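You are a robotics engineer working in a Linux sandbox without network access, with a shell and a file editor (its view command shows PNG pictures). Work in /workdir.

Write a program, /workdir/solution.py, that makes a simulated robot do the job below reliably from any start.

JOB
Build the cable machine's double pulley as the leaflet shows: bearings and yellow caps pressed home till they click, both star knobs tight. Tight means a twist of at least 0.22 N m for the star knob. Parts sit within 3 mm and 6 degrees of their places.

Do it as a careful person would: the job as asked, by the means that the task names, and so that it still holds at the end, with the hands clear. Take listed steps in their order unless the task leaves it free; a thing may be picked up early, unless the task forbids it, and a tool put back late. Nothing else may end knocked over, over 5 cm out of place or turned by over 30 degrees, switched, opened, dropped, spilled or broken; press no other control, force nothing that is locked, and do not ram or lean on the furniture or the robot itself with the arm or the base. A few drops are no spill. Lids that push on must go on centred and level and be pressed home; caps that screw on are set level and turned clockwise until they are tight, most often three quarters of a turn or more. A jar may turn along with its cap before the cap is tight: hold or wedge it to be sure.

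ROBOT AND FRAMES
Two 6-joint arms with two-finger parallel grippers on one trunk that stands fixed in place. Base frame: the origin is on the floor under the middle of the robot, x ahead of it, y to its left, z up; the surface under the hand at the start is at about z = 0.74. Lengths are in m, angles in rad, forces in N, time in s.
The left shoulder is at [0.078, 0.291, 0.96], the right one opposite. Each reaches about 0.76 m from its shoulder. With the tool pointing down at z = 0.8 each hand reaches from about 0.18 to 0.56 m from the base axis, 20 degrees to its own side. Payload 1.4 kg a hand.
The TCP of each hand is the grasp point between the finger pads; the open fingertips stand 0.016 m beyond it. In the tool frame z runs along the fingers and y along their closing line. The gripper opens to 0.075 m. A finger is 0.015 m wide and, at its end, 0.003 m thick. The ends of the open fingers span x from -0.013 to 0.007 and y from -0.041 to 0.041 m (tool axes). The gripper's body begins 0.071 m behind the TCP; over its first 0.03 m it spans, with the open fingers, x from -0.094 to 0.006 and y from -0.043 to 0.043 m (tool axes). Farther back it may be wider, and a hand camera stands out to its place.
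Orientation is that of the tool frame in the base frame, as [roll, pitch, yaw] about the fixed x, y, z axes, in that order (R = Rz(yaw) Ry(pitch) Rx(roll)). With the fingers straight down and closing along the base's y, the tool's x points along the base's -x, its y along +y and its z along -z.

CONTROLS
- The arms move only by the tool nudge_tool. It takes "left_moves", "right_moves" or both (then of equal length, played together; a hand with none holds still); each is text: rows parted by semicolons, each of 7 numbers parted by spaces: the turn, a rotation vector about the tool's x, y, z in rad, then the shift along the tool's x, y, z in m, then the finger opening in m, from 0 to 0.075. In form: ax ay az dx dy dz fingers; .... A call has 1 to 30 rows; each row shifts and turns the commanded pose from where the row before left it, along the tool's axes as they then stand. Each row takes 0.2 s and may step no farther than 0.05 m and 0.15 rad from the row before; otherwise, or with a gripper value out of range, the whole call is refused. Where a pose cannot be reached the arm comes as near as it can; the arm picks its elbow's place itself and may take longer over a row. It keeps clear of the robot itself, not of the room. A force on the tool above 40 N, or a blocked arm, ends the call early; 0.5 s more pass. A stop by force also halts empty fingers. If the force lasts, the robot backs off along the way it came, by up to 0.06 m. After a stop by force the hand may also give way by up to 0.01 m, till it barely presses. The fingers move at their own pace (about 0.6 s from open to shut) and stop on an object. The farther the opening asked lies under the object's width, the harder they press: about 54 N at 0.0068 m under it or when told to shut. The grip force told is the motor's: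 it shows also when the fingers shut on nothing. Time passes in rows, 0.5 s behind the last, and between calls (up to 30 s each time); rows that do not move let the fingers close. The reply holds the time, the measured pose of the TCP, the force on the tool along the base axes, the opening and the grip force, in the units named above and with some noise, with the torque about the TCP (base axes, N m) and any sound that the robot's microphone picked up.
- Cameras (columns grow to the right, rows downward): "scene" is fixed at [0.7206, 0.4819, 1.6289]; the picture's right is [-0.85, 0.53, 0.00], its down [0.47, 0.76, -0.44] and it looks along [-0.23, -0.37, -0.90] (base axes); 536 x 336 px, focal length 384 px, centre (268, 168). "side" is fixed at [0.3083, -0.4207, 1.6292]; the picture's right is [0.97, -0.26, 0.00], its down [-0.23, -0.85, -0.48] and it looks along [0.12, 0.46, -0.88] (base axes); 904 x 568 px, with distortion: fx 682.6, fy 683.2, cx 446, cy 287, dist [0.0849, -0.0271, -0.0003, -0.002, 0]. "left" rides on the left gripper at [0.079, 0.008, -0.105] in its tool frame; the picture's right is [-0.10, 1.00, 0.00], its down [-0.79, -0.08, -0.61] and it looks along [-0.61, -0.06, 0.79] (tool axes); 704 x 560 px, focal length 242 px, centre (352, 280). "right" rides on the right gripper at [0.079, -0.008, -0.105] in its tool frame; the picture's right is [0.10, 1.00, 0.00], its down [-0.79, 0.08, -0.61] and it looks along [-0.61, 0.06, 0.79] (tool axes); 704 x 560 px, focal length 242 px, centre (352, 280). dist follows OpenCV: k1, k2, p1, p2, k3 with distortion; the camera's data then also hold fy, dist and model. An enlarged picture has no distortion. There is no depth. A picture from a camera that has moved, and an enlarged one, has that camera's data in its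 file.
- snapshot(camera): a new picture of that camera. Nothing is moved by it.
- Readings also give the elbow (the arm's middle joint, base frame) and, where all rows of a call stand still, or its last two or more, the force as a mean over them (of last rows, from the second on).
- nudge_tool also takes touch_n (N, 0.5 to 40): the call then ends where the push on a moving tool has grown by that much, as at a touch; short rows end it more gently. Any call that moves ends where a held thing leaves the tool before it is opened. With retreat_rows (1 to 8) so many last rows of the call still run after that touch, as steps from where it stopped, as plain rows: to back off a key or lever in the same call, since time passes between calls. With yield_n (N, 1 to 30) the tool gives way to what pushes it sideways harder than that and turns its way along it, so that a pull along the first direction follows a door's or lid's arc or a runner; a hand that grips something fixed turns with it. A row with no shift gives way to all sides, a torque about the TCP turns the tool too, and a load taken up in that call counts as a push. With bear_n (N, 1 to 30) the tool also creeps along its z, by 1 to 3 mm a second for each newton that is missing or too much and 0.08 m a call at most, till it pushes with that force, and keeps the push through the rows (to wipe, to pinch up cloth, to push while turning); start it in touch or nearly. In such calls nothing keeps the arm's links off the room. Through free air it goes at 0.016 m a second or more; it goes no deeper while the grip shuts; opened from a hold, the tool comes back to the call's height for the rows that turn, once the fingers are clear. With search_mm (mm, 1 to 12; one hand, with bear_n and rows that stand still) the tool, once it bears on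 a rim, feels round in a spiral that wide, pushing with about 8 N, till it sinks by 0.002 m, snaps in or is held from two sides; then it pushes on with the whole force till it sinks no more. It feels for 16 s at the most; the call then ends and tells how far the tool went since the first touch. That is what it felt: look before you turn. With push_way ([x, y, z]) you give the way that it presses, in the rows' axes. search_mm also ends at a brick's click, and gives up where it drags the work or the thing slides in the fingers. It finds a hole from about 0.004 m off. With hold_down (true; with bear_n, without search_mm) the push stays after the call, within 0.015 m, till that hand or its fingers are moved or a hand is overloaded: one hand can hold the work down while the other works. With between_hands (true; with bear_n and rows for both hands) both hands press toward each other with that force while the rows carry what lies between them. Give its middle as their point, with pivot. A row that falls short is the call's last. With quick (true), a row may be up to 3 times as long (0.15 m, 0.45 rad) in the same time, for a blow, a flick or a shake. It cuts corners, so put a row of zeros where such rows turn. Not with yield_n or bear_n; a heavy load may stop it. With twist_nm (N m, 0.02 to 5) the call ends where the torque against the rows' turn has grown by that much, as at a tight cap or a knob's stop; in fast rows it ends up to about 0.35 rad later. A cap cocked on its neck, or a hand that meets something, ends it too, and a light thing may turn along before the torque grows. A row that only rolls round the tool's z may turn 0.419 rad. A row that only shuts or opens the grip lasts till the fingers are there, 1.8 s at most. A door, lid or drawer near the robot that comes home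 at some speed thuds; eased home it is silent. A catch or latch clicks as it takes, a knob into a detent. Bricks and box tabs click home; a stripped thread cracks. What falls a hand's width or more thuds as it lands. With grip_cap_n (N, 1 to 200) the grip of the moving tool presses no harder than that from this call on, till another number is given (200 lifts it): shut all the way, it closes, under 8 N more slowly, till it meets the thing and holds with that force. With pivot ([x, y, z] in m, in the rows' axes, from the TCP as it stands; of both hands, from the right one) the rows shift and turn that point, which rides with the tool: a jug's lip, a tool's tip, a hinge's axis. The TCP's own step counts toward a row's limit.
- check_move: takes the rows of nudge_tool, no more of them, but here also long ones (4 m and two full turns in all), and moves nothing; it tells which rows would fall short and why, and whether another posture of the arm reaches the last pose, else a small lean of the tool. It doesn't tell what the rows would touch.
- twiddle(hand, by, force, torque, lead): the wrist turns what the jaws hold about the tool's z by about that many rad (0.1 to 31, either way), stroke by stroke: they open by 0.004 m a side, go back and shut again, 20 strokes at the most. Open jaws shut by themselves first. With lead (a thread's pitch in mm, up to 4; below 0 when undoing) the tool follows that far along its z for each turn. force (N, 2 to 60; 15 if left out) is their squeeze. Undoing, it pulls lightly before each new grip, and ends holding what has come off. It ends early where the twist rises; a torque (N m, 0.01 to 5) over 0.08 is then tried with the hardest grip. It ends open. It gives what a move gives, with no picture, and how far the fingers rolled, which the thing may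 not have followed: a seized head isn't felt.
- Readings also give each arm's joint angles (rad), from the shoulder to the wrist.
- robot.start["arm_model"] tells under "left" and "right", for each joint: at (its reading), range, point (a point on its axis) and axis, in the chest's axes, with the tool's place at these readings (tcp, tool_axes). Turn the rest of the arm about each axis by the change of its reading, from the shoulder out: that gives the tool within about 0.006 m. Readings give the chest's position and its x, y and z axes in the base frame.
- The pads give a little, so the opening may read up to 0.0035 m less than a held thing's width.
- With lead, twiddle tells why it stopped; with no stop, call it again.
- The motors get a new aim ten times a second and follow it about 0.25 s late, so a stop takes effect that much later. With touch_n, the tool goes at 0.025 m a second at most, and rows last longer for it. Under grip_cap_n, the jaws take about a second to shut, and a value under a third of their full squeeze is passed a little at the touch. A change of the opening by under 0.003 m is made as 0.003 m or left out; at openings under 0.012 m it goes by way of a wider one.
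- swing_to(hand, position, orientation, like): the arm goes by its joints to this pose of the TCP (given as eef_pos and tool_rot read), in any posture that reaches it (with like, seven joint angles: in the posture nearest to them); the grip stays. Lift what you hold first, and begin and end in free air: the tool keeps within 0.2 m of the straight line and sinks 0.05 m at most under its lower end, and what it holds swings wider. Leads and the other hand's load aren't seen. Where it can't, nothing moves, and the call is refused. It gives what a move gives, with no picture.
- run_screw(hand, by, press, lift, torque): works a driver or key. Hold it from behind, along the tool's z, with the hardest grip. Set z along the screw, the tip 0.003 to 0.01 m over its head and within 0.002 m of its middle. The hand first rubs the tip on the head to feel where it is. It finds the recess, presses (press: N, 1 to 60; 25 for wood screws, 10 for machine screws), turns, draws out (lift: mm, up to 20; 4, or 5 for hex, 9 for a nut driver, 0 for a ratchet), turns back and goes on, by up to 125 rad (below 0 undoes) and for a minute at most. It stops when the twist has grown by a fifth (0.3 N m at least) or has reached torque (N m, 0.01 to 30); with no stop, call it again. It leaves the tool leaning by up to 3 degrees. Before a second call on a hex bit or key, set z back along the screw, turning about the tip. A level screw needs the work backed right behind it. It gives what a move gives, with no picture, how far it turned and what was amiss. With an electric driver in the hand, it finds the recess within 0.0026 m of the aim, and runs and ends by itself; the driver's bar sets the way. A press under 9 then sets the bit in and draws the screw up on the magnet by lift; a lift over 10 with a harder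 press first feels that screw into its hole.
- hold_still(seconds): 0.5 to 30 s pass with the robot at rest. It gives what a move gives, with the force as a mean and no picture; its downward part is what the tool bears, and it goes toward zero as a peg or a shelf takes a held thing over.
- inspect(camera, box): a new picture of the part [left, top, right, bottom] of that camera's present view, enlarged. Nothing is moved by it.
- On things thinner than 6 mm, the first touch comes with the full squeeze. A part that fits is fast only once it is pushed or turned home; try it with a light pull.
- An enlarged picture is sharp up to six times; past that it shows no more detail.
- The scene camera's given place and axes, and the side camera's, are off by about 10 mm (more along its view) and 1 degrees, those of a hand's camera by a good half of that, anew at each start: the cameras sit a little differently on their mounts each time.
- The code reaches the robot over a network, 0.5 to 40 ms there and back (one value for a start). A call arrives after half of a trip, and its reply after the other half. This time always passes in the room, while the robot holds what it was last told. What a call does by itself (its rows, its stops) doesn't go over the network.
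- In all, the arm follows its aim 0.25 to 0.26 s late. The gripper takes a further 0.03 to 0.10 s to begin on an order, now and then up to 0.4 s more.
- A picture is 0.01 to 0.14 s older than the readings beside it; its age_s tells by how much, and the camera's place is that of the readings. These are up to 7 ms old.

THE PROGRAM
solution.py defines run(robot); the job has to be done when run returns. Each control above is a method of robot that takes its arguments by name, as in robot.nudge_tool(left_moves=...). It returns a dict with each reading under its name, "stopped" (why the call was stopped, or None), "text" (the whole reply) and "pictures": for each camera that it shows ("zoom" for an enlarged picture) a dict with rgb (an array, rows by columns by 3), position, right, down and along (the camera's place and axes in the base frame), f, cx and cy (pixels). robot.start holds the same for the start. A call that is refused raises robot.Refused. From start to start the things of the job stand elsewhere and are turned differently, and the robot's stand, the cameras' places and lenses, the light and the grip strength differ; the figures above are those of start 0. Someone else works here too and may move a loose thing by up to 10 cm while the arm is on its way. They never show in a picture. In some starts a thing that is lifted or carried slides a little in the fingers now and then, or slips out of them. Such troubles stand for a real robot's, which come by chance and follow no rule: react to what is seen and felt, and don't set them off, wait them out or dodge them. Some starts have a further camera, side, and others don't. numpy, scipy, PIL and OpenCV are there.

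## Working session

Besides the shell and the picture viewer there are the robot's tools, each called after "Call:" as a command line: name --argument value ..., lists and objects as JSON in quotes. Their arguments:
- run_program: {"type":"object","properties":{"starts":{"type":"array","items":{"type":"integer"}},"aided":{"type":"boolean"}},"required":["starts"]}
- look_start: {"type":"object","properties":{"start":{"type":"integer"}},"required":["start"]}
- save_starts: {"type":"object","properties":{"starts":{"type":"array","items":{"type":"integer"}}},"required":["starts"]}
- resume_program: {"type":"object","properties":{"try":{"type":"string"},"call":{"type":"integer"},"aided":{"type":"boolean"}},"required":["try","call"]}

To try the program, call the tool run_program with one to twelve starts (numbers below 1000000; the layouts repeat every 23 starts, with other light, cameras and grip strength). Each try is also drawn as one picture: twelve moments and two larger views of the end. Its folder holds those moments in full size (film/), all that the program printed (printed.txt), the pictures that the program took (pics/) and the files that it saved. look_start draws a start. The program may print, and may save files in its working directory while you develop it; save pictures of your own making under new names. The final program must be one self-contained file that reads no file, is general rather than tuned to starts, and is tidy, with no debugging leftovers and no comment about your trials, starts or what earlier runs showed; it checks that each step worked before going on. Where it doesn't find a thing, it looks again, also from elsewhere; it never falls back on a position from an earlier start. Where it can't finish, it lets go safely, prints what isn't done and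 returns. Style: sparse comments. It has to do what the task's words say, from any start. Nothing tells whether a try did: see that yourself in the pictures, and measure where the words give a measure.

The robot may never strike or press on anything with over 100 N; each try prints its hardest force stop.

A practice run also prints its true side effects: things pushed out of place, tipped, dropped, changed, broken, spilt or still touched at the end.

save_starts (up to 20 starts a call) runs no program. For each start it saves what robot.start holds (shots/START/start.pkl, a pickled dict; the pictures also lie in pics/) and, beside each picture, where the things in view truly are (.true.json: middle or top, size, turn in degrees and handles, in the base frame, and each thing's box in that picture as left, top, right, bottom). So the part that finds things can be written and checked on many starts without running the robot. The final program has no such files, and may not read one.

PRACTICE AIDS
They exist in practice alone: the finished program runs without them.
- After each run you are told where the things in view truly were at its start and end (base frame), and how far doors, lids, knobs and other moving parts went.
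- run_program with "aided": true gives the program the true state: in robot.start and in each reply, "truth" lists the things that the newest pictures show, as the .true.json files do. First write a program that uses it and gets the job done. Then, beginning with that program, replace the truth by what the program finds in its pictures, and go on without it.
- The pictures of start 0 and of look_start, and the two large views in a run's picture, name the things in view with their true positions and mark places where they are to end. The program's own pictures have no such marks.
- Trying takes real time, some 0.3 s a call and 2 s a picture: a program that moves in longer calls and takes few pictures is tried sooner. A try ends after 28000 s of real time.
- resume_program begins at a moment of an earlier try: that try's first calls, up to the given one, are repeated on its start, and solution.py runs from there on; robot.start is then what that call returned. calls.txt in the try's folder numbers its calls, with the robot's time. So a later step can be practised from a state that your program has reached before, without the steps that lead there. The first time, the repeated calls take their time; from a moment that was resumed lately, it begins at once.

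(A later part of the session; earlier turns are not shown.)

```bash
cd /workdir/dev; cat p4_table.py
```

```text
# ---------------------------------------------------------------- things

def column(r, z0, z1, x=0.0):
    a = np.linspace(0, 2 * np.pi, max(10, int(r * 1200)), endpoint=False)
    return np.array([[x + r * np.cos(t), r * np.sin(t), z] for t in a for z in np.linspace(z1, z0, 2 + int((z1 - z0) / 0.007))])


def sheet(z):
    return np.array([[x, y, z] for x in np.linspace(-HALF_LENGTH, HALF_LENGTH, 32) for y in np.linspace(-HALF_WIDTH, HALF_WIDTH, 5)])


def squares(radius, step):
    a = np.arange(-radius, radius + step / 2, step)
    return np.array([[x, y, 0] for x in a for y in a])


class Kind:
    """A kind of part: its edge model, its number, its size in mm, where it is gripped and its weight in N."""

    def __init__(self, name, shape, count, radius, height, grip_height, width=None, weight=0.0, points=None):
        self.name, self.shape, self.count, self.weight = name, shape, count, weight
        self.radius, self.height = radius * MM, height * MM
        self.grip_height, self.width = grip_height * MM, (width or 2 * radius) * MM
        self.points = column(self.radius, 0, self.height) if points is None else points
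        self.solids = shape(UP)[1]

    def poses(self, T):
        """T and the turns of it that may fit better."""
        return turned(T, 0.53, 0.13) if self is KNOB else turned(T, 0.1, 0.03) if self is COVER else [T]


SPACER = Kind('spacer', spacer_shape, 4, 9.5, 8, 0)
SHEAVE = Kind('sheave', sheave_shape, 2, 29, 18, 0, weight=0.5)
BEARING = Kind('bearing', bearing_shape, 2, 15, 9, 0, weight=0.3)
SLEEVE = Kind('sleeve', sleeve_shape, 3, 8, 35, 22)
KNOB = Kind('star knob', knob_shape, 2, 19.8, 24, 12.5, 39, 0.3)
CAP = Kind('cap', cap_shape, 3, 7.45, 13.5, 2)
COVER = Kind('cover plate', cover_shape, 1, 96, 5, 0, 56, 3.9, sheet(5 * MM))
PLATE = Kind('axle plate', plate_shape, 1, 96, 60, 36, 8, 4.4, np.vstack(
    [sheet(PLATE_TOP)] + [column(5 * MM, 0, AXLE_TOP, x) for x in AXLES] + [column(4 * MM, 0, POST_TOP, x) for x in POSTS]))
LEAFLET = Kind('leaflet', leaflet_shape, 1, 210, 259, 0, points=np.array(
    [up * LEAFLET_TOP + [0, y, 0] for up in np.linspace(0, 1, 21) for y in np.linspace(-0.21, 0.21, 29)]))
BLOCKS = Kind('blocks', cover_shape, 1, 96, 14, 0, points=sheet(14 * MM))

# The leaflet's steps: the part, its post, and the height of its underside when it is home.
STEPS = [(kind, x, seat * MM) for kind, posts, seat in (
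    (SPACER, AXLES, 4), (SHEAVE, AXLES, 12), (BEARING, AXLES, 21), (SPACER, AXLES, 30), (SLEEVE, POSTS, 4),
    (COVER, (0.0,), 39), (KNOB, AXLES, 44), (CAP, POSTS, 44)) for x in posts]


class Thing:
    def __init__(self, kind, T, propped=False):
        self.kind, self.T, self.propped = kind, T, propped

    def points(self):
        return apply(self.T, self.kind.points)


def assembly(mounted, hiding=()):
    """The axle plate's shape with the parts on it; those on top add their edges, the hiding ones never."""
    def shape(eye):
        edges, solids = plate_shape(eye)
        for part in (*mounted, *hiding):
            back = inv(part.T)
            solids += [lambda P, margin, back=back, contains=contains: contains(apply(back, P), margin) for contains in part.kind.solids]
            if part in mounted and part.kind in (COVER, KNOB, CAP):
                E = np.vstack(part.kind.shape(apply(back, eye))[0][:-5 if part.kind is COVER else None])[::1 if part.kind is COVER else 4]
                edges.append(np.c_[apply(part.T, E[:, :3]), E[:, 3:6] @ back[:3, :3], E[:, 6:9] @ back[:3, :3], E[:, 9:]])
        return edges, solids
    return shape


LENS = np.array([0.084, 0.0, -0.111])
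HULL = np.array([LENS, TIP] + [[x, y, z] for x in (-0.094, -0.044, 0.006) for y in (-0.046, 0.046) for z in (-0.071, -0.12, -0.17)]
                + [[x, y, -0.03] for x in (-0.044, 0.006) for y in (-0.046, 0.046)])


def off_deck(P):
    """How far a place on the table is from the robot's deck."""
    return np.maximum(P[..., 0] - 0.17, np.abs(P[..., 1]) - 0.43)


def deck_room(T):
    """Room between the hand and the zone round the robot's deck that it keeps out of."""
    P = apply(T, HULL)
    out = np.c_[P[:, 0] - 0.17, np.abs(P[:, 1]) - 0.43, P[:, 2] - 0.86]
    return np.min(norm(np.maximum(out, 0)) + np.minimum(out.max(1), 0) - 0.028 * (np.arange(len(P)) == 0)) - 0.014


def clearance(T, opening, obstacles):
    """Room between the hand with its camera and the obstacle points, the deck and, for its rear, the table."""
    P = apply(inv(T), obstacles[norm(obstacles - T[:3, 3]) < 0.3])
    return min(hand_distance(P, opening).min(initial=1), norm(P - LENS).min(initial=1) - 0.028, deck_room(T),
               apply(T, HULL[HULL[:, 2] < 0])[:, 2].min() - TABLE - 0.02)


def gripping(point, yaw, tilt, reach_in=None):
    """The tool pose with the fingers' low corner level with a point and their pads beside it."""
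    R, back = facing(yaw, tilt), max(0.0, -np.sin(tilt))
    reach_in = 0.0048 * np.cos(2 * tilt) + 0.01 * back if reach_in is None else reach_in
    return pose(R, point - rz(yaw) @ [reach_in, 0, -0.01 * back] - R @ TIP)


class Grasp:
    """A way to grip a thing; yaw counts from the thing's own heading."""

    def __init__(self, arm, thing, yaw, tilt):
        self.arm, self.thing, self.yaw, self.tilt = arm, thing, yaw, tilt
        kind = thing.kind
        self.by_holes = kind is COVER and abs(np.sin(yaw)) > 0.7
        self.width, self.height = (0.0713, 0.001) if self.by_holes else (kind.width, kind.grip_height - 0.005 * thing.propped)
        self.over = kind.height - self.height + 0.007
        self.gape = min(OPEN, self.width + 0.012)

    def tool(self, lift=0.0, T=None):
        T = self.thing.T if T is None else T
        return gripping(T[:3, 3] + UP * (self.height + lift), heading(T) + self.yaw, self.tilt)

    def cost(self, obstacles, T=None):
        """How awkward this grip is with the thing at T; infinite where it cannot be made."""
        low, high = self.tool(0, T), self.tool(0.035, T)
        q = self.arm.solve(low, 0.05)
        if q is None or self.arm.solve(high, 0.02) is None:
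            return np.inf
        room = min(clearance(at, opening, obstacles)
                   for at, opening in ((low, self.width), (low, self.gape), (high, self.gape)))
        if room < 0.003:
            return np.inf
        return 0.4 * abs(q[5]) + abs(self.tilt - 0.35) + 150 * max(0.0, 0.013 - room) + 2 * max(0.0, 0.9 - q[2])


def locate(view, shape, poses, shifts, step, sigma):
    """The best fit of a shape among these poses and their shifts, which lie a step apart."""
    scores = np.array([view.search(shape, T, shifts, step) for T in poses])
    i, j = np.unravel_index(scores.argmax(), scores.shape)
    return view.fit(shape, shifted(poses[i], shifts[j]), sigma, [2.5 * step, 0.0012, 0.0006, 0.0004])


def turned(T, span, step):
    """T turned about the upright through it, in steps up to a span either way."""
    return [changed(T, np.r_[0, 0, k * step, 0, 0, 0]) for k in range(-int(span / step), int(span / step) + 1)]


# ---------------------------------------------------------------- finding things

class Ground:
    """A view laid flat on the table, with the places that have the table's tint."""
    CELL, LEVEL = 0.002, 0.008
    X, Y = np.arange(-0.1, 1.0, CELL), np.arange(-1.0, 1.0, CELL)
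    # How each kind stands out (in brightness, redness, yellowness), by how much at least, at what height, and its bore.
    LOOKS = {SHEAVE: ((-1, 0, -1), 0.1, 0.012, 0.016), SLEEVE: ((0, -1, -1), 0.15, 0.019, 0), CAP: ((0, 0, 1), 0.1, 0.008, 0),
             KNOB: ((-1, 0, -1), 0.1, 0.018, 0), BEARING: ((0, 2, -1), 0.08, 0.009, 0.007), SPACER: ((1, 0, -0.5), 0.05, 0.008, 0.0055)}

    def __init__(self, view, lean=0.003):
        self.view, self.sigma = view, [lean, lean, 0.3, 0.02, 0.02, 0.002]
        x, y = np.meshgrid(self.X, self.Y, indexing='ij')
        self.cells = np.dstack([x, y, np.full_like(x, TABLE + self.LEVEL)])
        r, g, b = cv2.split(np.log(sample(cv2.GaussianBlur(view.rgb, (0, 0), 1), view.project(self.cells)) + np.float32(8)))
        self.colour = cv2.merge([(r + g + b) / 3, r - g, g - b])
        shown = view.shows(self.cells) & (norm(self.cells - view.T[:3, 3]) < 2.2 * (view.T[2, 3] - TABLE))
        self.near = np.min([norm(self.cells[..., :2] - at[:2]) for at in SHOULDER.values()], axis=0) < 0.76
        self.near &= off_deck(self.cells) > 0.01
        middle = self.colour[shown & self.near]
        warmth = middle[:, 1] + middle[:, 2]
        self.tint = np.median(middle[warmth > np.percentile(warmth, 80) - 0.08], axis=0)
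        self.colour = (self.colour - self.tint) * shown[..., None]
        self.top = shown & (norm(self.colour[..., 1:]) < 0.1) & (self.colour[..., 0] > -1)
        self.inland = None

    def cell(self, P):
        return tuple(np.clip(np.round((P[..., k] - axis[0]) / self.CELL).astype(int), 0, len(axis) - 1)
                     for k, axis in enumerate((self.X, self.Y)))

    def response(self, look, distance, reach, sectors=1):
        """How well a patch, given by the distance from its edge, stands out from the table on nearly all sides."""
        a = np.arange(-int(reach / self.CELL), int(reach / self.CELL) + 1) * self.CELL
        x, y = np.meshgrid(a, a, indexing='ij')
        d, sector = distance(x, y), (np.arctan2(y, x) + 4) // (2 * np.pi / sectors) % sectors

        def mean(image, where):
            return cv2.filter2D(np.float32(image), -1, np.float32(where / where.sum()))

        image, on_top = self.colour @ np.float32(look), mean(self.top, (d > 0.008) & (d < 0.024)) > 0.35
        contrast = [mean(image, (d < 0) & (sector == k)) - mean(image, (d > 0.002) & (d < 0.01) & (sector == k)) for k in range(sectors)]
        return np.sort(contrast, axis=0)[sectors // 6] * (on_top & self.near)

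    def best_spots(self, response, least, radius, known):
        """The peaks of a response, strongest first, that no known thing accounts for."""
        size = 2 * int(radius / self.CELL) + 1
        peaks = (response >= cv2.dilate(response, np.ones((size, size), np.uint8))) & (response > least)
        return sorted(map(tuple, np.argwhere(peaks & ~self.taken(known, 2))), key=lambda spot: -response[spot])

    def taken(self, things, border):
        """The cells that show these things."""
        mask = np.zeros(self.top.shape, np.uint8)
        for thing in things:
            image = np.array([self.view.along_ray(p, self.LEVEL) for p in thing.points()])
            hull = cv2.convexHull(np.int32(self.cell(image)).T[:, ::-1].copy())
            cv2.fillConvexPoly(mask, hull, 1)
            cv2.polylines(mask, [hull], True, 1, 2 * border + 1)
        return mask > 0

    def slabs(self, shape, height, red_height, known, like=0.0):
        """Good fits of a plate's shape at the red patches, with headings near a given one."""
        def slab_at(yaw):
            c, s = np.cos(yaw), np.sin(yaw)
            return lambda x, y: np.maximum(np.abs(c * x + s * y) - HALF_LENGTH, np.abs(c * y - s * x) - HALF_WIDTH)

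        yaws, matches = like + np.radians(np.arange(-90, 90, 6)), []
        responses = np.array([self.response((0, 1, 0), slab_at(yaw), 0.125) for yaw in yaws])
        for spot in self.best_spots(responses.max(0), 0.1, 0.03, known)[:4]:
            T = on_table(*self.view.along_ray(self.cells[spot], red_height)[:2], yaws[responses[:, spot[0], spot[1]].argmax()], height)
            match = locate(self.view, shape, turned(T, 0.11, 0.025), squares(0.026, 0.002), 0.002, self.sigma)
            log('   slab', f1(match.T[:2, 3]), 'r %.2f q %.2f n %d' % (responses.max(0)[spot], match.quality, match.count))
            if match.quality > 0.45 and match.count > 60:
                matches.append(Match(on_table(*match.T[:2, 3], heading(match.T), height), quality=match.quality))
        return matches

    def leaflet(self, cover):
        """The leaflet, which stands behind the cover."""
        yaw = heading(cover.T) + np.pi / 2
        yaw += np.pi * (rz(yaw)[:2, 0] @ cover.T[:2, 3] < 0)
        poses = turned(on_table(*cover.T[:2, 3], yaw) @ pose(p=(0.12, 0, 0)), 0.3, 0.02)
        shifts = np.array([[x, y, 0] for x in np.arange(-0.12, 0.14, 0.004) for y in np.arange(-0.28, 0.28, 0.004)]) @ rz(yaw).T
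        match = locate(self.view, leaflet_shape, poses, shifts, 0.004, [0.03, 0.03, 0.1, 0.02, 0.02, 0.003])
        log('   leaflet', f1(change(match.T, cover.T)), 'q %.2f n %d' % (match.quality, match.count))
        return [Thing(LEAFLET, match.T)] if match.quality > 0.4 else []

    def small_things(self, counts, known):
        """So many small parts of each kind at the most, besides the known things."""
        found = []
        for kind, (look, least, height, bore) in self.LOOKS.items():
            if not counts.get(kind):
                continue
            middle, matches = (kind.radius + (bore or -kind.radius)) / 2, []
            response = self.response(look, lambda x, y: np.abs(np.hypot(x, y) - middle) + middle - kind.radius, kind.radius + 0.025, 6)
            for spot in self.best_spots(response, least, kind.radius + 0.004, known + found)[:counts[kind] + 10]:
                poses = kind.poses(on_table(*self.view.along_ray(self.cells[spot], height)[:2]))
                match = locate(self.view, kind.shape, poses, squares(0.006 + 0.3 * kind.height, 0.001), 0.001, self.sigma)
                if match.quality > 0.4: log('   cand', kind.name, f1(match.T[:2, 3]), 'r %.2f q %.2f n %d' % (response[spot], match.quality, match.count))
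                if match.quality > 0.42 and match.count > 35:
                    matches.append((match.quality + min(0.6, response[spot]),
                                    Thing(kind, on_table(*match.T[:2, 3], heading(match.T) if kind is KNOB else 0))))
            for score, thing in sorted(matches, key=lambda entry: -entry[0]):
                alike = [other for other in known + found if other.kind is kind]
                if (score > 0.8 and sum(other.kind is kind for other in found) < counts[kind]
                        and all(norm(other.T[:2, 3] - thing.T[:2, 3]) > (0.015 if other in found else 0.03) for other in alike)):
                    found.append(thing)
        return found

    def mark_out(self, things, other):
        """Measures how far each place is from the edge of the table top, as this and another view show it."""
        top = cv2.morphologyEx(np.uint8(self.top | other.top | self.taken(things, 7)), cv2.MORPH_CLOSE, np.ones((7, 7), np.uint8))
        self.inland = cv2.distanceTransform(top, cv2.DIST_L2, 5) * self.CELL

    def margin(self, P):
        """The least distance of the points from the edge of the table top."""
        return self.inland[self.cell(P)].min()
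```

```bash
cd /workdir/dev; sed -n 1,420p p5_job.py
```

```text
# ---------------------------------------------------------------- the job

WORK_TILTS = np.radians([20, 16, 24, 27])
FAR_TILTS = np.radians([20, 28, 36, 43, 49, 54, 10, 0, -10, -20, -30])
RESTING = [0.008, 0.008, 0.3, 0.02, 0.02, 0.006]
TIGHT, PITCH, LOBE = 0.38, 1.5 * MM, np.pi / 3


class Job:
    def __init__(self, robot):
        self.robot = robot
        self.calibration = Calibration()
        self.arms = [Arm(robot, side, self.calibration) for side in SIGN]
        self.scene = told_pose(robot.start['pictures']['scene'])
        self.plate, self.ground, self.last_update = None, None, {}
        self.loose, self.fixtures, self.misses = [], [], []
        # The finished parts and the one that is on its post but not yet home, in the plate's axes.
        self.mounted, self.fresh = [], []
        self.threading, self.clicks = False, 0
        self.setbacks, self.random = Counter(), np.random.default_rng(0)

    def whim(self):
        """A random cost that makes a step be tried in other ways after it has failed."""
        return self.random.uniform(0, min(1.0, 0.4 * self.setbacks[len(self.mounted)]))

    # ------------------------------------------------------------ moving about

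    def stack(self):
        """The axle plate and the parts on it."""
        if not self.plate:
            return []
        return [self.plate] + [Thing(part.kind, self.plate.T @ part.T) for part in self.mounted + self.fresh]

    def covered(self):
        return any(part.kind is COVER for part in self.mounted + self.fresh)

    def obstacles(self, but=None, without=None):
        return np.vstack([thing.points() for thing in self.stack() + self.loose + self.fixtures
                          if thing is not but and thing.kind is not without])

    def safe_height(self, arm):
        """The height of the fingertips at which they and their load pass over everything."""
        top = max([thing.points()[:, 2].max() for thing in self.stack() + self.loose if thing is not arm.load], default=TABLE + 0.06)
        return top + 0.022 + (arm.load.kind.grip_height + 0.005 * arm.load.kind.weight if arm.load else 0.003)

    @staticmethod
    def raised(arm, T, height):
        """T lifted till the fingertips are at a height, and drawn in as far as the arm's reach asks."""
        T = shifted(T, UP * max(0.0, height - apply(T, TIP)[2]))
        inward = rz(bearing_from(arm.side, T[:3, 3])) @ [-0.005, 0, 0]
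        for k in range(20):
            if arm.solve(shifted(T, k * inward), 0.01) is not None:
                return shifted(T, k * inward)
        return T

    def lift(self, arm):
        height = self.safe_height(arm)
        for allowed, extra in ((0.004, 0.0), (0.008, 0.008)):
            if apply(arm.tool(), TIP)[2] < height - allowed:
                arm.follow(arm.straight(self.raised(arm, arm.tool(), height + extra), 0.01), free=False)

    def travel(self, arm, T, opening=None):
        """Up, across and down to T, with the other arm out of the way."""
        for other in self.arms:
            if other is not arm:
                self.park(other)
        self.cross(arm, T, opening)

    def cross(self, arm, T, opening=None):
        self.lift(arm)
        if not arm.load or not arm.aim_known:
            arm.swing(arm.rest(arm.q))
        height = self.safe_height(arm)
        end = self.raised(arm, T, height)
        a, b = arm.q, arm.need(end)
        n = int(2 + max(norm(end[:3, 3] - arm.tool()[:3, 3]) / 0.025, np.abs(b - a).max() / 0.09))
        path = []
        for s in np.linspace(0, 1, n + 1)[1:]:
            q = a + (b - a) * (s - 0.6 * np.sin(2 * np.pi * s) / (2 * np.pi))
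            via = self.raised(arm, arm.tool(q), height)
            for _ in range(20):
                if s < 1 and deck_room(via) < 0:
                    via = shifted(via, [0.005, 0, 0])
            lifted = arm.solve(via)
            path.append(q if lifted is None else lifted)
        if norm(change(T, end)) > 0.001:
            path += [path[-1]] + arm.straight(T, 0.012, end)
        arm.follow(path, opening)

    @staticmethod
    def lookout(arm, azimuth=0.9):
        """A pose high over the table; as a rule, out to the arm's own side."""
        azimuth *= SIGN[arm.side]
        return pose(facing(azimuth, 0.2), SHOULDER[arm.side] + rz(azimuth) @ [0.3, 0, 0.04])

    def parked(self, arm):
        return norm(arm.tool()[:3, 3] - self.lookout(arm)[:3, 3]) < 0.05

    def park(self, arm):
        if not self.parked(arm):
            self.cross(arm, self.lookout(arm))

    # ------------------------------------------------------------ looking

    @staticmethod
    def view(arm, at, zoom):
        view = arm.look(at, zoom)
        if arm.load:
            view.screens.append((arm.tool() @ arm.in_hand, arm.load.kind.solids))
        return view

    def screen(self):
        """The axle plate with its finished parts, as something that hides other things."""
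        return self.plate.T, assembly(self.mounted)(UP)[1]

    def see_fingers(self, arm):
        for _ in range(3):
            view = arm.look(apply(arm.tool(), [0, 0, 0.004]), 2.4)
            view.T, view.hand = self.calibration.mount(arm.side), None
            shape = finger_shape(arm.width)
            shifts = np.vstack([squares(0.012, 0.001) + depth * UP for depth in np.arange(-0.012, 0.013, 0.003)]) @ view.T[:3, :3].T
            start = pose(p=shifts[view.search(shape, pose(), shifts, 0.001).argmax()])
            match = view.fit(shape, start, [0.01] * 3 + [0.006] * 3, [0.004, 0.002, 0.001, 0.0005], pose())
            if match.quality > 0.7:
                return self.calibration.see_fingers(arm.side, view, match)
            arm.follow(arm.straight(shifted(arm.tool(), [0.02, -0.04 * SIGN[arm.side], 0]), 0.02))
        raise Failed(f'the {arm.side} fingers are not seen')

    def see_plate(self, arm, at=None, zoom=2.2, doubt=0.0):
        """Measures the axle plate as this arm sees it now."""
        view = self.view(arm, apply(self.plate.T, [0, 0, 0.02]) if at is None else at, zoom)
        shape, shifts = assembly(self.mounted, self.fresh), squares(0.02 + 0.3 * doubt, 0.002)

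        def fit(T, reaches):
            sigma = [0.006 + doubt] * 2 + [0.1] + [0.02] * 2 + [0.004 + 0.2 * doubt]
            return view.fit(shape, T, sigma, reaches, on_table(*T[:2, 3], heading(T)), 0.5 * MM if self.covered() else 0.2 * MM)

        match = fit(self.plate.T, [0.003, 0.0015, 0.0006])
        for yaw in sorted(np.arange(-6, 7) * 0.05, key=abs):
            if match.quality < (0.7 if yaw == 0 else 0.63):
                T = on_table(*self.plate.T[:2, 3], heading(self.plate.T) + yaw)
                other = fit(shifted(T, shifts[view.search(shape, T, shifts, 0.002).argmax()]), [0.008, 0.005, 0.003, 0.0015, 0.0006])
                match = max(match, other, key=Match.merit)
        moved = change(match.T, self.plate.T)
        if norm(moved[3:]) > 0.001:
            match = fit(match.T, [0.001, 0.0006])
        log('plate', arm.side, 'q %.2f n %d' % (match.quality, match.count), f1(change(match.T, self.plate.T)))
        surprise = norm(moved[3:]) > 0.008 + doubt or abs(moved[2]) > 0.05 + doubt
        if match.quality < (0.6 if surprise else 0.45) or match.count < 30:
            raise Failed('the axle plate is not seen')
        self.plate.T = match.T
        moved = change(match.T, self.calibration.plate())
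        if norm(moved[3:5]) > 0.004 + doubt or abs(moved[2]) > 0.025 + doubt:
            self.calibration.plate_moved(match.T, 0.03, 0.1)
        if match.quality > 0.65 and arm.weight < 2 and np.abs(arm.q - self.last_update.get(arm.side, 9)).max() > 0.06:
            self.last_update[arm.side] = arm.q
            self.calibration.see_plate(arm.side, arm.q, view, match)
            correction = self.calibration.camera(arm.side, arm.q) @ inv(view.T)
            self.plate.T, view.T = correction @ match.T, correction @ view.T
            view.screens, view.hand = [(correction @ T, solids) for T, solids in view.screens], (arm.tool(), arm.width)
        return view

    def calibrate(self, arm):
        """Looks at the axle plate: the first time from several postures, and at the fingers too."""
        doubt, seen, looks = 0.05, 0, 1 if arm.calibrated else 4
        for reach, z, swing, tilt in ((0.3, 0.97, 0, 0.3), (0.42, 0.89, -0.7, 0.25), (0.4, 0.89, 0.7, 0.1), (0.46, 0.87, 0, 0.35),
                                      (0.36, 0.93, 0.35, 0.5), (0.48, 0.92, -0.35, 0.55), (0.33, 0.92, -0.3, 0.1)):
            way = self.plate.T[:3, 3] - SHOULDER[arm.side]
            azimuth, reach = np.arctan2(way[1], way[0]), min(reach, max(0.3, norm(way[:2]) - 0.02))
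            beside = norm(way[:2]) - reach
            swing *= np.clip(1.3 - 3 * beside, 0.3, 1)
            T = pose(facing(azimuth + swing, tilt + np.clip(beside - 0.1, 0, 0.3)), [*(SHOULDER[arm.side] + rz(azimuth) @ [reach, 0, 0])[:2], z])
            if arm.solve(T, 0.03) is None or deck_room(T) < 0.003:
                continue
            self.travel(arm, T, OPEN)
            if not (arm.calibrated or seen):
                self.see_fingers(arm)
            distance = norm(self.plate.T[:3, 3] - self.calibration.camera(arm.side, arm.q)[:3, 3])
            try:
                self.see_plate(arm, None, np.clip(8 * distance, 1.5, 4), doubt)
            except Failed:
                continue
            doubt, seen = 0.02, seen + 1
            if seen == looks:
                break
        if seen < looks / 2:
            raise Failed(f'the {arm.side} camera does not find the axle plate')
        arm.calibrated = True

    def see_thing(self, arm, thing, radius, zoom):
        """Measures a loose part near where it is believed to be."""
        kind = thing.kind
        view = self.view(arm, apply(thing.T, [0, 0, kind.height / 2]), zoom)
        view.screens.append(self.screen())
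        step, sigma = 0.002 if kind.radius > 0.02 else 0.001, [0.04] * 2 + RESTING[2:] if kind is COVER else RESTING
        match = locate(view, kind.shape, kind.poses(thing.T), squares(radius, step), step, sigma)
        for rise in (-0.007, 0.007, -0.014, 0.014) if kind is COVER else (-0.005, 0.005, -0.01):
            if match.quality < 0.75:
                T = pose(thing.T[:3, :3], view.along_ray(thing.T[:3, 3], thing.T[2, 3] - TABLE + rise))
                other = locate(view, kind.shape, kind.poses(T), squares(radius + abs(rise), step), step, sigma)
                match = max(match, other, key=Match.merit)
        log('thing', kind.name, 'q %.2f n %d' % (match.quality, match.count), f1(change(match.T, thing.T)), f1(match.T[:3, 3]))
        if match.quality < 0.55:
            self.misses.append(thing)
            raise Failed(f'the {kind.name} is not where it was')
        thing.T = match.T

    def see_load(self, arm, doubt=0.0):
        """Measures how the part lies in the fingers, in which it may have slid or pivoted."""
        kind, tool = arm.load.kind, arm.tool()
        if not arm.holds():
            raise Failed(f'the {kind.name} has left the fingers')
        T = tool @ arm.in_hand
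        view = arm.look(apply(T, [0, 0, kind.height / 2]), np.clip(0.11 / (kind.radius + 0.3 * kind.height + 0.006), 1.5, 6))
        sigma = [0.03, 0.03, 0.1, 0.003, 0.003, 0.003]
        match = view.fit(kind.shape, T, sigma, [0.002, 0.001, 0.0005, 0.0003])
        pads, shifts = tool @ pose(p=[0, 0, 0.012]), squares(0.008, 0.001)[:, [0, 2, 1]] @ tool[:3, :3].T
        for pivot in (0, 0.15, -0.15, 0.3, -0.3):
            if match.quality < 0.65:
                other = locate(view, kind.shape, kind.poses(pads @ pose(ry(pivot)) @ inv(pads) @ T), shifts, 0.001, sigma)
                if other.merit() > match.merit() * (1.15 if pivot else 1):
                    match = other
        log('load', kind.name, 'q %.2f n %d' % (match.quality, match.count), f1(change(inv(tool) @ match.T, arm.in_hand)), 'w %.1f' % (arm.width * 1e3))
        if match.quality < 0.5:
            raise Failed(f'the {kind.name} is not seen in the hand')
        # A picture tells little about depth, so the part is taken to move along the line of sight only as it moves across it.
        before, after = (apply(at, [0, 0, kind.height / 2]) for at in (T, match.T))
        sight = (before - view.T[:3, 3]) / norm(before - view.T[:3, 3])
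        along = (after - before) @ sight
        allowed = doubt + 2 * max(0.0, norm(after - before - along * sight) - 0.45 * MM)
        arm.in_hand = inv(tool) @ shifted(match.T, sight * (np.clip(along, -allowed, allowed) - along))

    def see_post(self, view, x):
        """The top of a post in the plate's axes."""
        view.screens.append((self.plate.T, self.screen()[1][len(PLATE.solids):]))
        match = view.fit(post_shape(x), self.plate.T, [1e-4] * 3 + [5e-4, 5e-4, 1e-4], [0.001, 0.0005])
        offset = apply(inv(self.plate.T), match.T[:3, 3]) * [1, 1, 0] * (match.quality > 0.6 and match.count > 25)
        log('post', 'q %.2f n %d' % (match.quality, match.count), f1(offset))
        return offset + [x, 0, AXLE_TOP if x in AXLES else POST_TOP]

    def see_mounted(self, arm, kind, x, seat):
        """How far above its seat the part on a post is, or None where it is not there."""
        self.fresh = self.fresh or [Thing(kind, pose(p=(x, 0, seat)))]
        T = self.plate.T @ self.fresh[0].T
        distance = norm(T[:3, 3] - self.calibration.camera(arm.side, arm.q)[:3, 3])
        view = self.see_plate(arm, apply(self.plate.T, [x, 0, 0.035]), 1.5 if kind is COVER else np.clip(13 * distance, 1.5, 2.4))
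        view.screens.append(self.screen())
        shifts = np.arange(-0.001, AXLE_TOP - seat, 0.001)[:, None] * UP
        shifts = (shifts[:, None] + squares(0.001, 0.001)).reshape(-1, 3)
        T = self.plate.T @ pose(self.fresh[0].T[:3, :3], (x, 0, seat))
        match = locate(view, kind.shape, kind.poses(T), shifts, 0.001, [0.02, 0.02, 0.3, 0.003, 0.003, 0.005])
        place, eye = apply(inv(self.plate.T), [match.T[:3, 3], view.T[:3, 3]]) - [x, 0, seat]
        ray = (place - eye) / norm(place - eye)
        place -= ray * (place[:2] @ ray[:2]) / (ray[:2] @ ray[:2] + 0.03)
        log('mounted', kind.name, 'q %.2f n %d' % (match.quality, match.count), f1(place), f1(match.T[:3, 2]))
        if match.quality < (0.33 if kind is KNOB else 0.42) or norm(place[:2]) > 0.0025 or place[2] < -0.003:
            self.fresh = []
            return None
        self.fresh = [Thing(kind, pose(rz(heading(inv(self.plate.T) @ match.T) * (kind is KNOB)), (x, 0, seat + place[2])))]
        return place[2]

    def height_on_post(self, arm, kind, x, seat):
        proud = self.see_mounted(arm, kind, x, seat)
        if proud is None:
            raise Failed(f'the {kind.name} is not on its post')
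        return proud

    # ------------------------------------------------------------ finding the parts

    def views(self):
        """The scene camera's view, then the hand cameras' from high up, the most promising first."""
        for arm in self.arms:
            self.park(arm)
        yield panorama(self.robot, 'scene', self.scene, 3)
        middle = np.mean([thing.T[:3, 3] for thing in self.stack()[:1] + self.loose] or [[0.5, 0, TABLE]], axis=0)
        lookouts = [(arm, self.lookout(arm, azimuth)) for arm in self.arms for azimuth in (-0.6, 0.1, 0.8, 1.5)]
        lookouts.sort(key=lambda lookout: norm(apply(lookout[1], [-0.15, 0, 0.2]) - middle))
        for arm, T in lookouts[:5]:
            if self.plate and not arm.calibrated:
                self.calibrate(arm)
            self.travel(arm, T, OPEN)
            view = panorama(self.robot, arm.side, self.calibration.camera(arm.side, arm.q), 2)
            view.hand = arm.tool(), arm.width
            yield view

    def find_plate(self, view, lean):
        """Finds the axle plate, looks at it closely, and corrects the view's place by it."""
        before = self.plate.T if self.plate else None
        matches = Ground(view, lean).slabs(assembly(self.mounted, self.fresh), 0, COVER_SEAT if self.covered() else PLATE_TOP,
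                                           self.fixtures, heading(before) if self.plate else 0)
        if matches:
            seen = max(matches, key=lambda m: m.quality - (norm(m.T[:3, 3] - before[:3, 3]) if self.plate else 0)).T
            self.plate = Thing(PLATE, seen)
        if self.plate:
            self.calibration.plate_moved(self.plate.T, 0.03, 0.1)
            self.calibrate(min(self.arms, key=lambda arm: norm(self.plate.T[:3, 3] - SHOULDER[arm.side]) - 0.1 * arm.calibrated))
        if matches:
            view.T[:2, 3] += self.plate.T[:2, 3] - seen[:2, 3]

    def find_cover(self, ground):
        """Finds the cover, which lies on its blocks or, away from them, on the table."""
        matches = ground.slabs(cover_shape, BLOCKS.height, BLOCKS.height + COVER.height, self.stack())
        if matches:
            T = max(matches, key=lambda match: match.quality).T
            propped = all(norm((thing.T - T)[:2, 3]) < 0.045 for thing in self.fixtures if thing.kind is BLOCKS)
            self.loose.append(Thing(COVER, T if propped else pose(T[:3, :3], ground.view.along_ray(T[:3, 3], 0)), propped))
            self.fixtures = self.fixtures or ground.leaflet(self.loose[-1])

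    def survey(self):
        """Finds the axle plate and the parts that are still to be mounted."""
        wanted = Counter(kind for kind, _, _ in STEPS[len(self.mounted + self.fresh):])
        self.loose = []
        for number, view in enumerate(self.views()):
            lean = 0.015 if number else 0.003
            if not (number and self.plate):
                self.find_plate(view, lean)
            ground = Ground(view, lean)
            missing = wanted - Counter(thing.kind for thing in self.loose)
            if missing[COVER] and self.plate:
                self.find_cover(ground)
            leaflet = [thing for thing in self.fixtures if thing.kind is LEAFLET]
            self.loose += ground.small_things(missing, self.stack() + self.loose + leaflet + self.misses)
            if not self.ground:
                self.ground = ground
                ground.mark_out(self.stack() + self.loose, Ground(View(self.robot.start['pictures']['scene'], view.T)))
            log('SURVEY', number, {k.name: n for k, n in (wanted - Counter(thing.kind for thing in self.loose)).items()})
            if self.plate and len(self.loose) == sum(wanted.values()):
                return
        self.misses = []
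        if not self.plate:
            raise Failed('the axle plate is not found')

    # ------------------------------------------------------------ picking up and putting down

    def grasps(self, arm, thing, tilts, for_mounting=False):
        """Ways to grip a thing, as (cost, grasp), the best first."""
        kind, obstacles = thing.kind, self.obstacles(thing, BLOCKS if thing.kind is COVER else None)
        yaws = np.radians(np.arange(0, 360, {KNOB: 60, COVER: 180 if for_mounting else 90}.get(kind, 15)))
        if kind is PLATE:
            obstacles = np.vstack([obstacles, apply(thing.T, kind.points[norm(kind.points[:, :2]) > 0.01])])
        options = [Grasp(arm, thing, yaw, tilt) for tilt in tilts for yaw in yaws]
        costs = [grasp.cost(obstacles) + grasp.by_holes + self.whim() for grasp in options]
        return [(costs[i], options[i]) for i in np.argsort(costs) if np.isfinite(costs[i])]

    def pick(self, grasp):
        arm, thing, kind = grasp.arm, grasp.thing, grasp.thing.kind
        log('PICK', kind.name, arm.side, 'yaw %.0f tilt %.0f' % (np.degrees(wrap(grasp.yaw + heading(thing.T))), np.degrees(grasp.tilt)), f1(thing.T[:3, 3]))

        def measure(radius, zoom):
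            if kind is PLATE:
                self.see_plate(arm)
            else:
                self.see_thing(arm, thing, radius, zoom)

        if not arm.calibrated:
            self.calibrate(arm)
        zoom = np.clip(0.075 / (kind.radius + 0.3 * kind.height + 0.006), 1.4, 5)
        self.travel(arm, self.raised(arm, grasp.tool(grasp.over + 0.025), TABLE + 0.07), grasp.gape)
        measure(0.03, min(zoom, 3.0))
        arm.follow(arm.straight(self.raised(arm, grasp.tool(grasp.over), 0)))
        measure(0.004, zoom)
        self.straddle(grasp)
        self.grip(grasp)
        if kind is not PLATE:
            self.loose.remove(thing)
        if kind is COVER and not any(other.kind is BLOCKS for other in self.fixtures):
            self.fixtures.append(Thing(BLOCKS, on_table(*thing.T[:2, 3], heading(thing.T))))

    def straddle(self, grasp):
        """Lowers the open fingers from just over a thing round it."""
        arm = grasp.arm
        gap = 0.007 if grasp.by_holes else 0.004
        if not grasp.by_holes:
            arm.trim(self.raised(arm, grasp.tool(grasp.over), 0), TIP, 0, (1.5 * MM, 4 * MM, 1))
        arm.follow(arm.straight(arm.tool(arm.poised(grasp.tool(), gap)), 0.006))
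        arm.trim(grasp.tool(), TIP, gap, (0.5 * MM if grasp.by_holes else 0.8 * MM, 1.8 * MM, 1))

        def short():
            return apply(arm.tool(), TIP)[2] - apply(grasp.tool(), TIP)[2]

        for extra in (0.002, 0.005):
            if short() > 1.2 * MM:
                arm.dip(short() + extra * (grasp.height < 1.5 * MM))
                log('short', f1(short()))
        if grasp.by_holes and short() > 1.2 * MM:
            arm.feel(0.008, 0.008)

    @staticmethod
    def grip(grasp):
        arm, thing, kind = grasp.arm, grasp.thing, grasp.thing.kind
        log('at', f1(apply(inv(thing.T) @ arm.tool(), TIP)))
        arm.relax()
        arm.set_opening(grasp.width - (0.008 if kind.weight > 2 else 0.006))
        log('grip w %.1f f %.0f' % (arm.width * 1e3, arm.grip))
        if abs(arm.width - grasp.width + 0.001) > 0.0035 or arm.grip < 6:
            arm.set_opening(grasp.gape)
            raise Failed(f'the {kind.name} is not between the fingers')
        arm.load, arm.in_hand, arm.held_width = thing, inv(arm.tool()) @ thing.T, arm.width
        arm.in_hand[1, 3], arm.weight = 0, kind.weight

    @staticmethod
    def let_go(arm, gap=0.012):
        arm.weight = 0.0
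        arm.relax()
        arm.set_opening(min(OPEN, arm.width + gap))
        arm.load = None

    def put_down(self, arm, T):
        """Sets the load on the table at the pose T."""
        thing = arm.load
        log('PUT', thing.kind.name, f1(T[:3, 3]), heading(T))
        goal = T @ inv(arm.in_hand)
        self.travel(arm, shifted(goal, 0.02 * UP))
        arm.follow(arm.straight(shifted(goal, 0.004 * UP), 0.005), free=False)
        arm.dip(apply(arm.tool(), TIP)[2] - apply(goal, TIP)[2] + 0.006)
        T = arm.tool() @ arm.in_hand
        log('down', f1(T[:3, 3]), 'w %.1f' % (arm.width * 1e3))
        thing.T, thing.propped = on_table(*T[:2, 3], heading(T)), False
```

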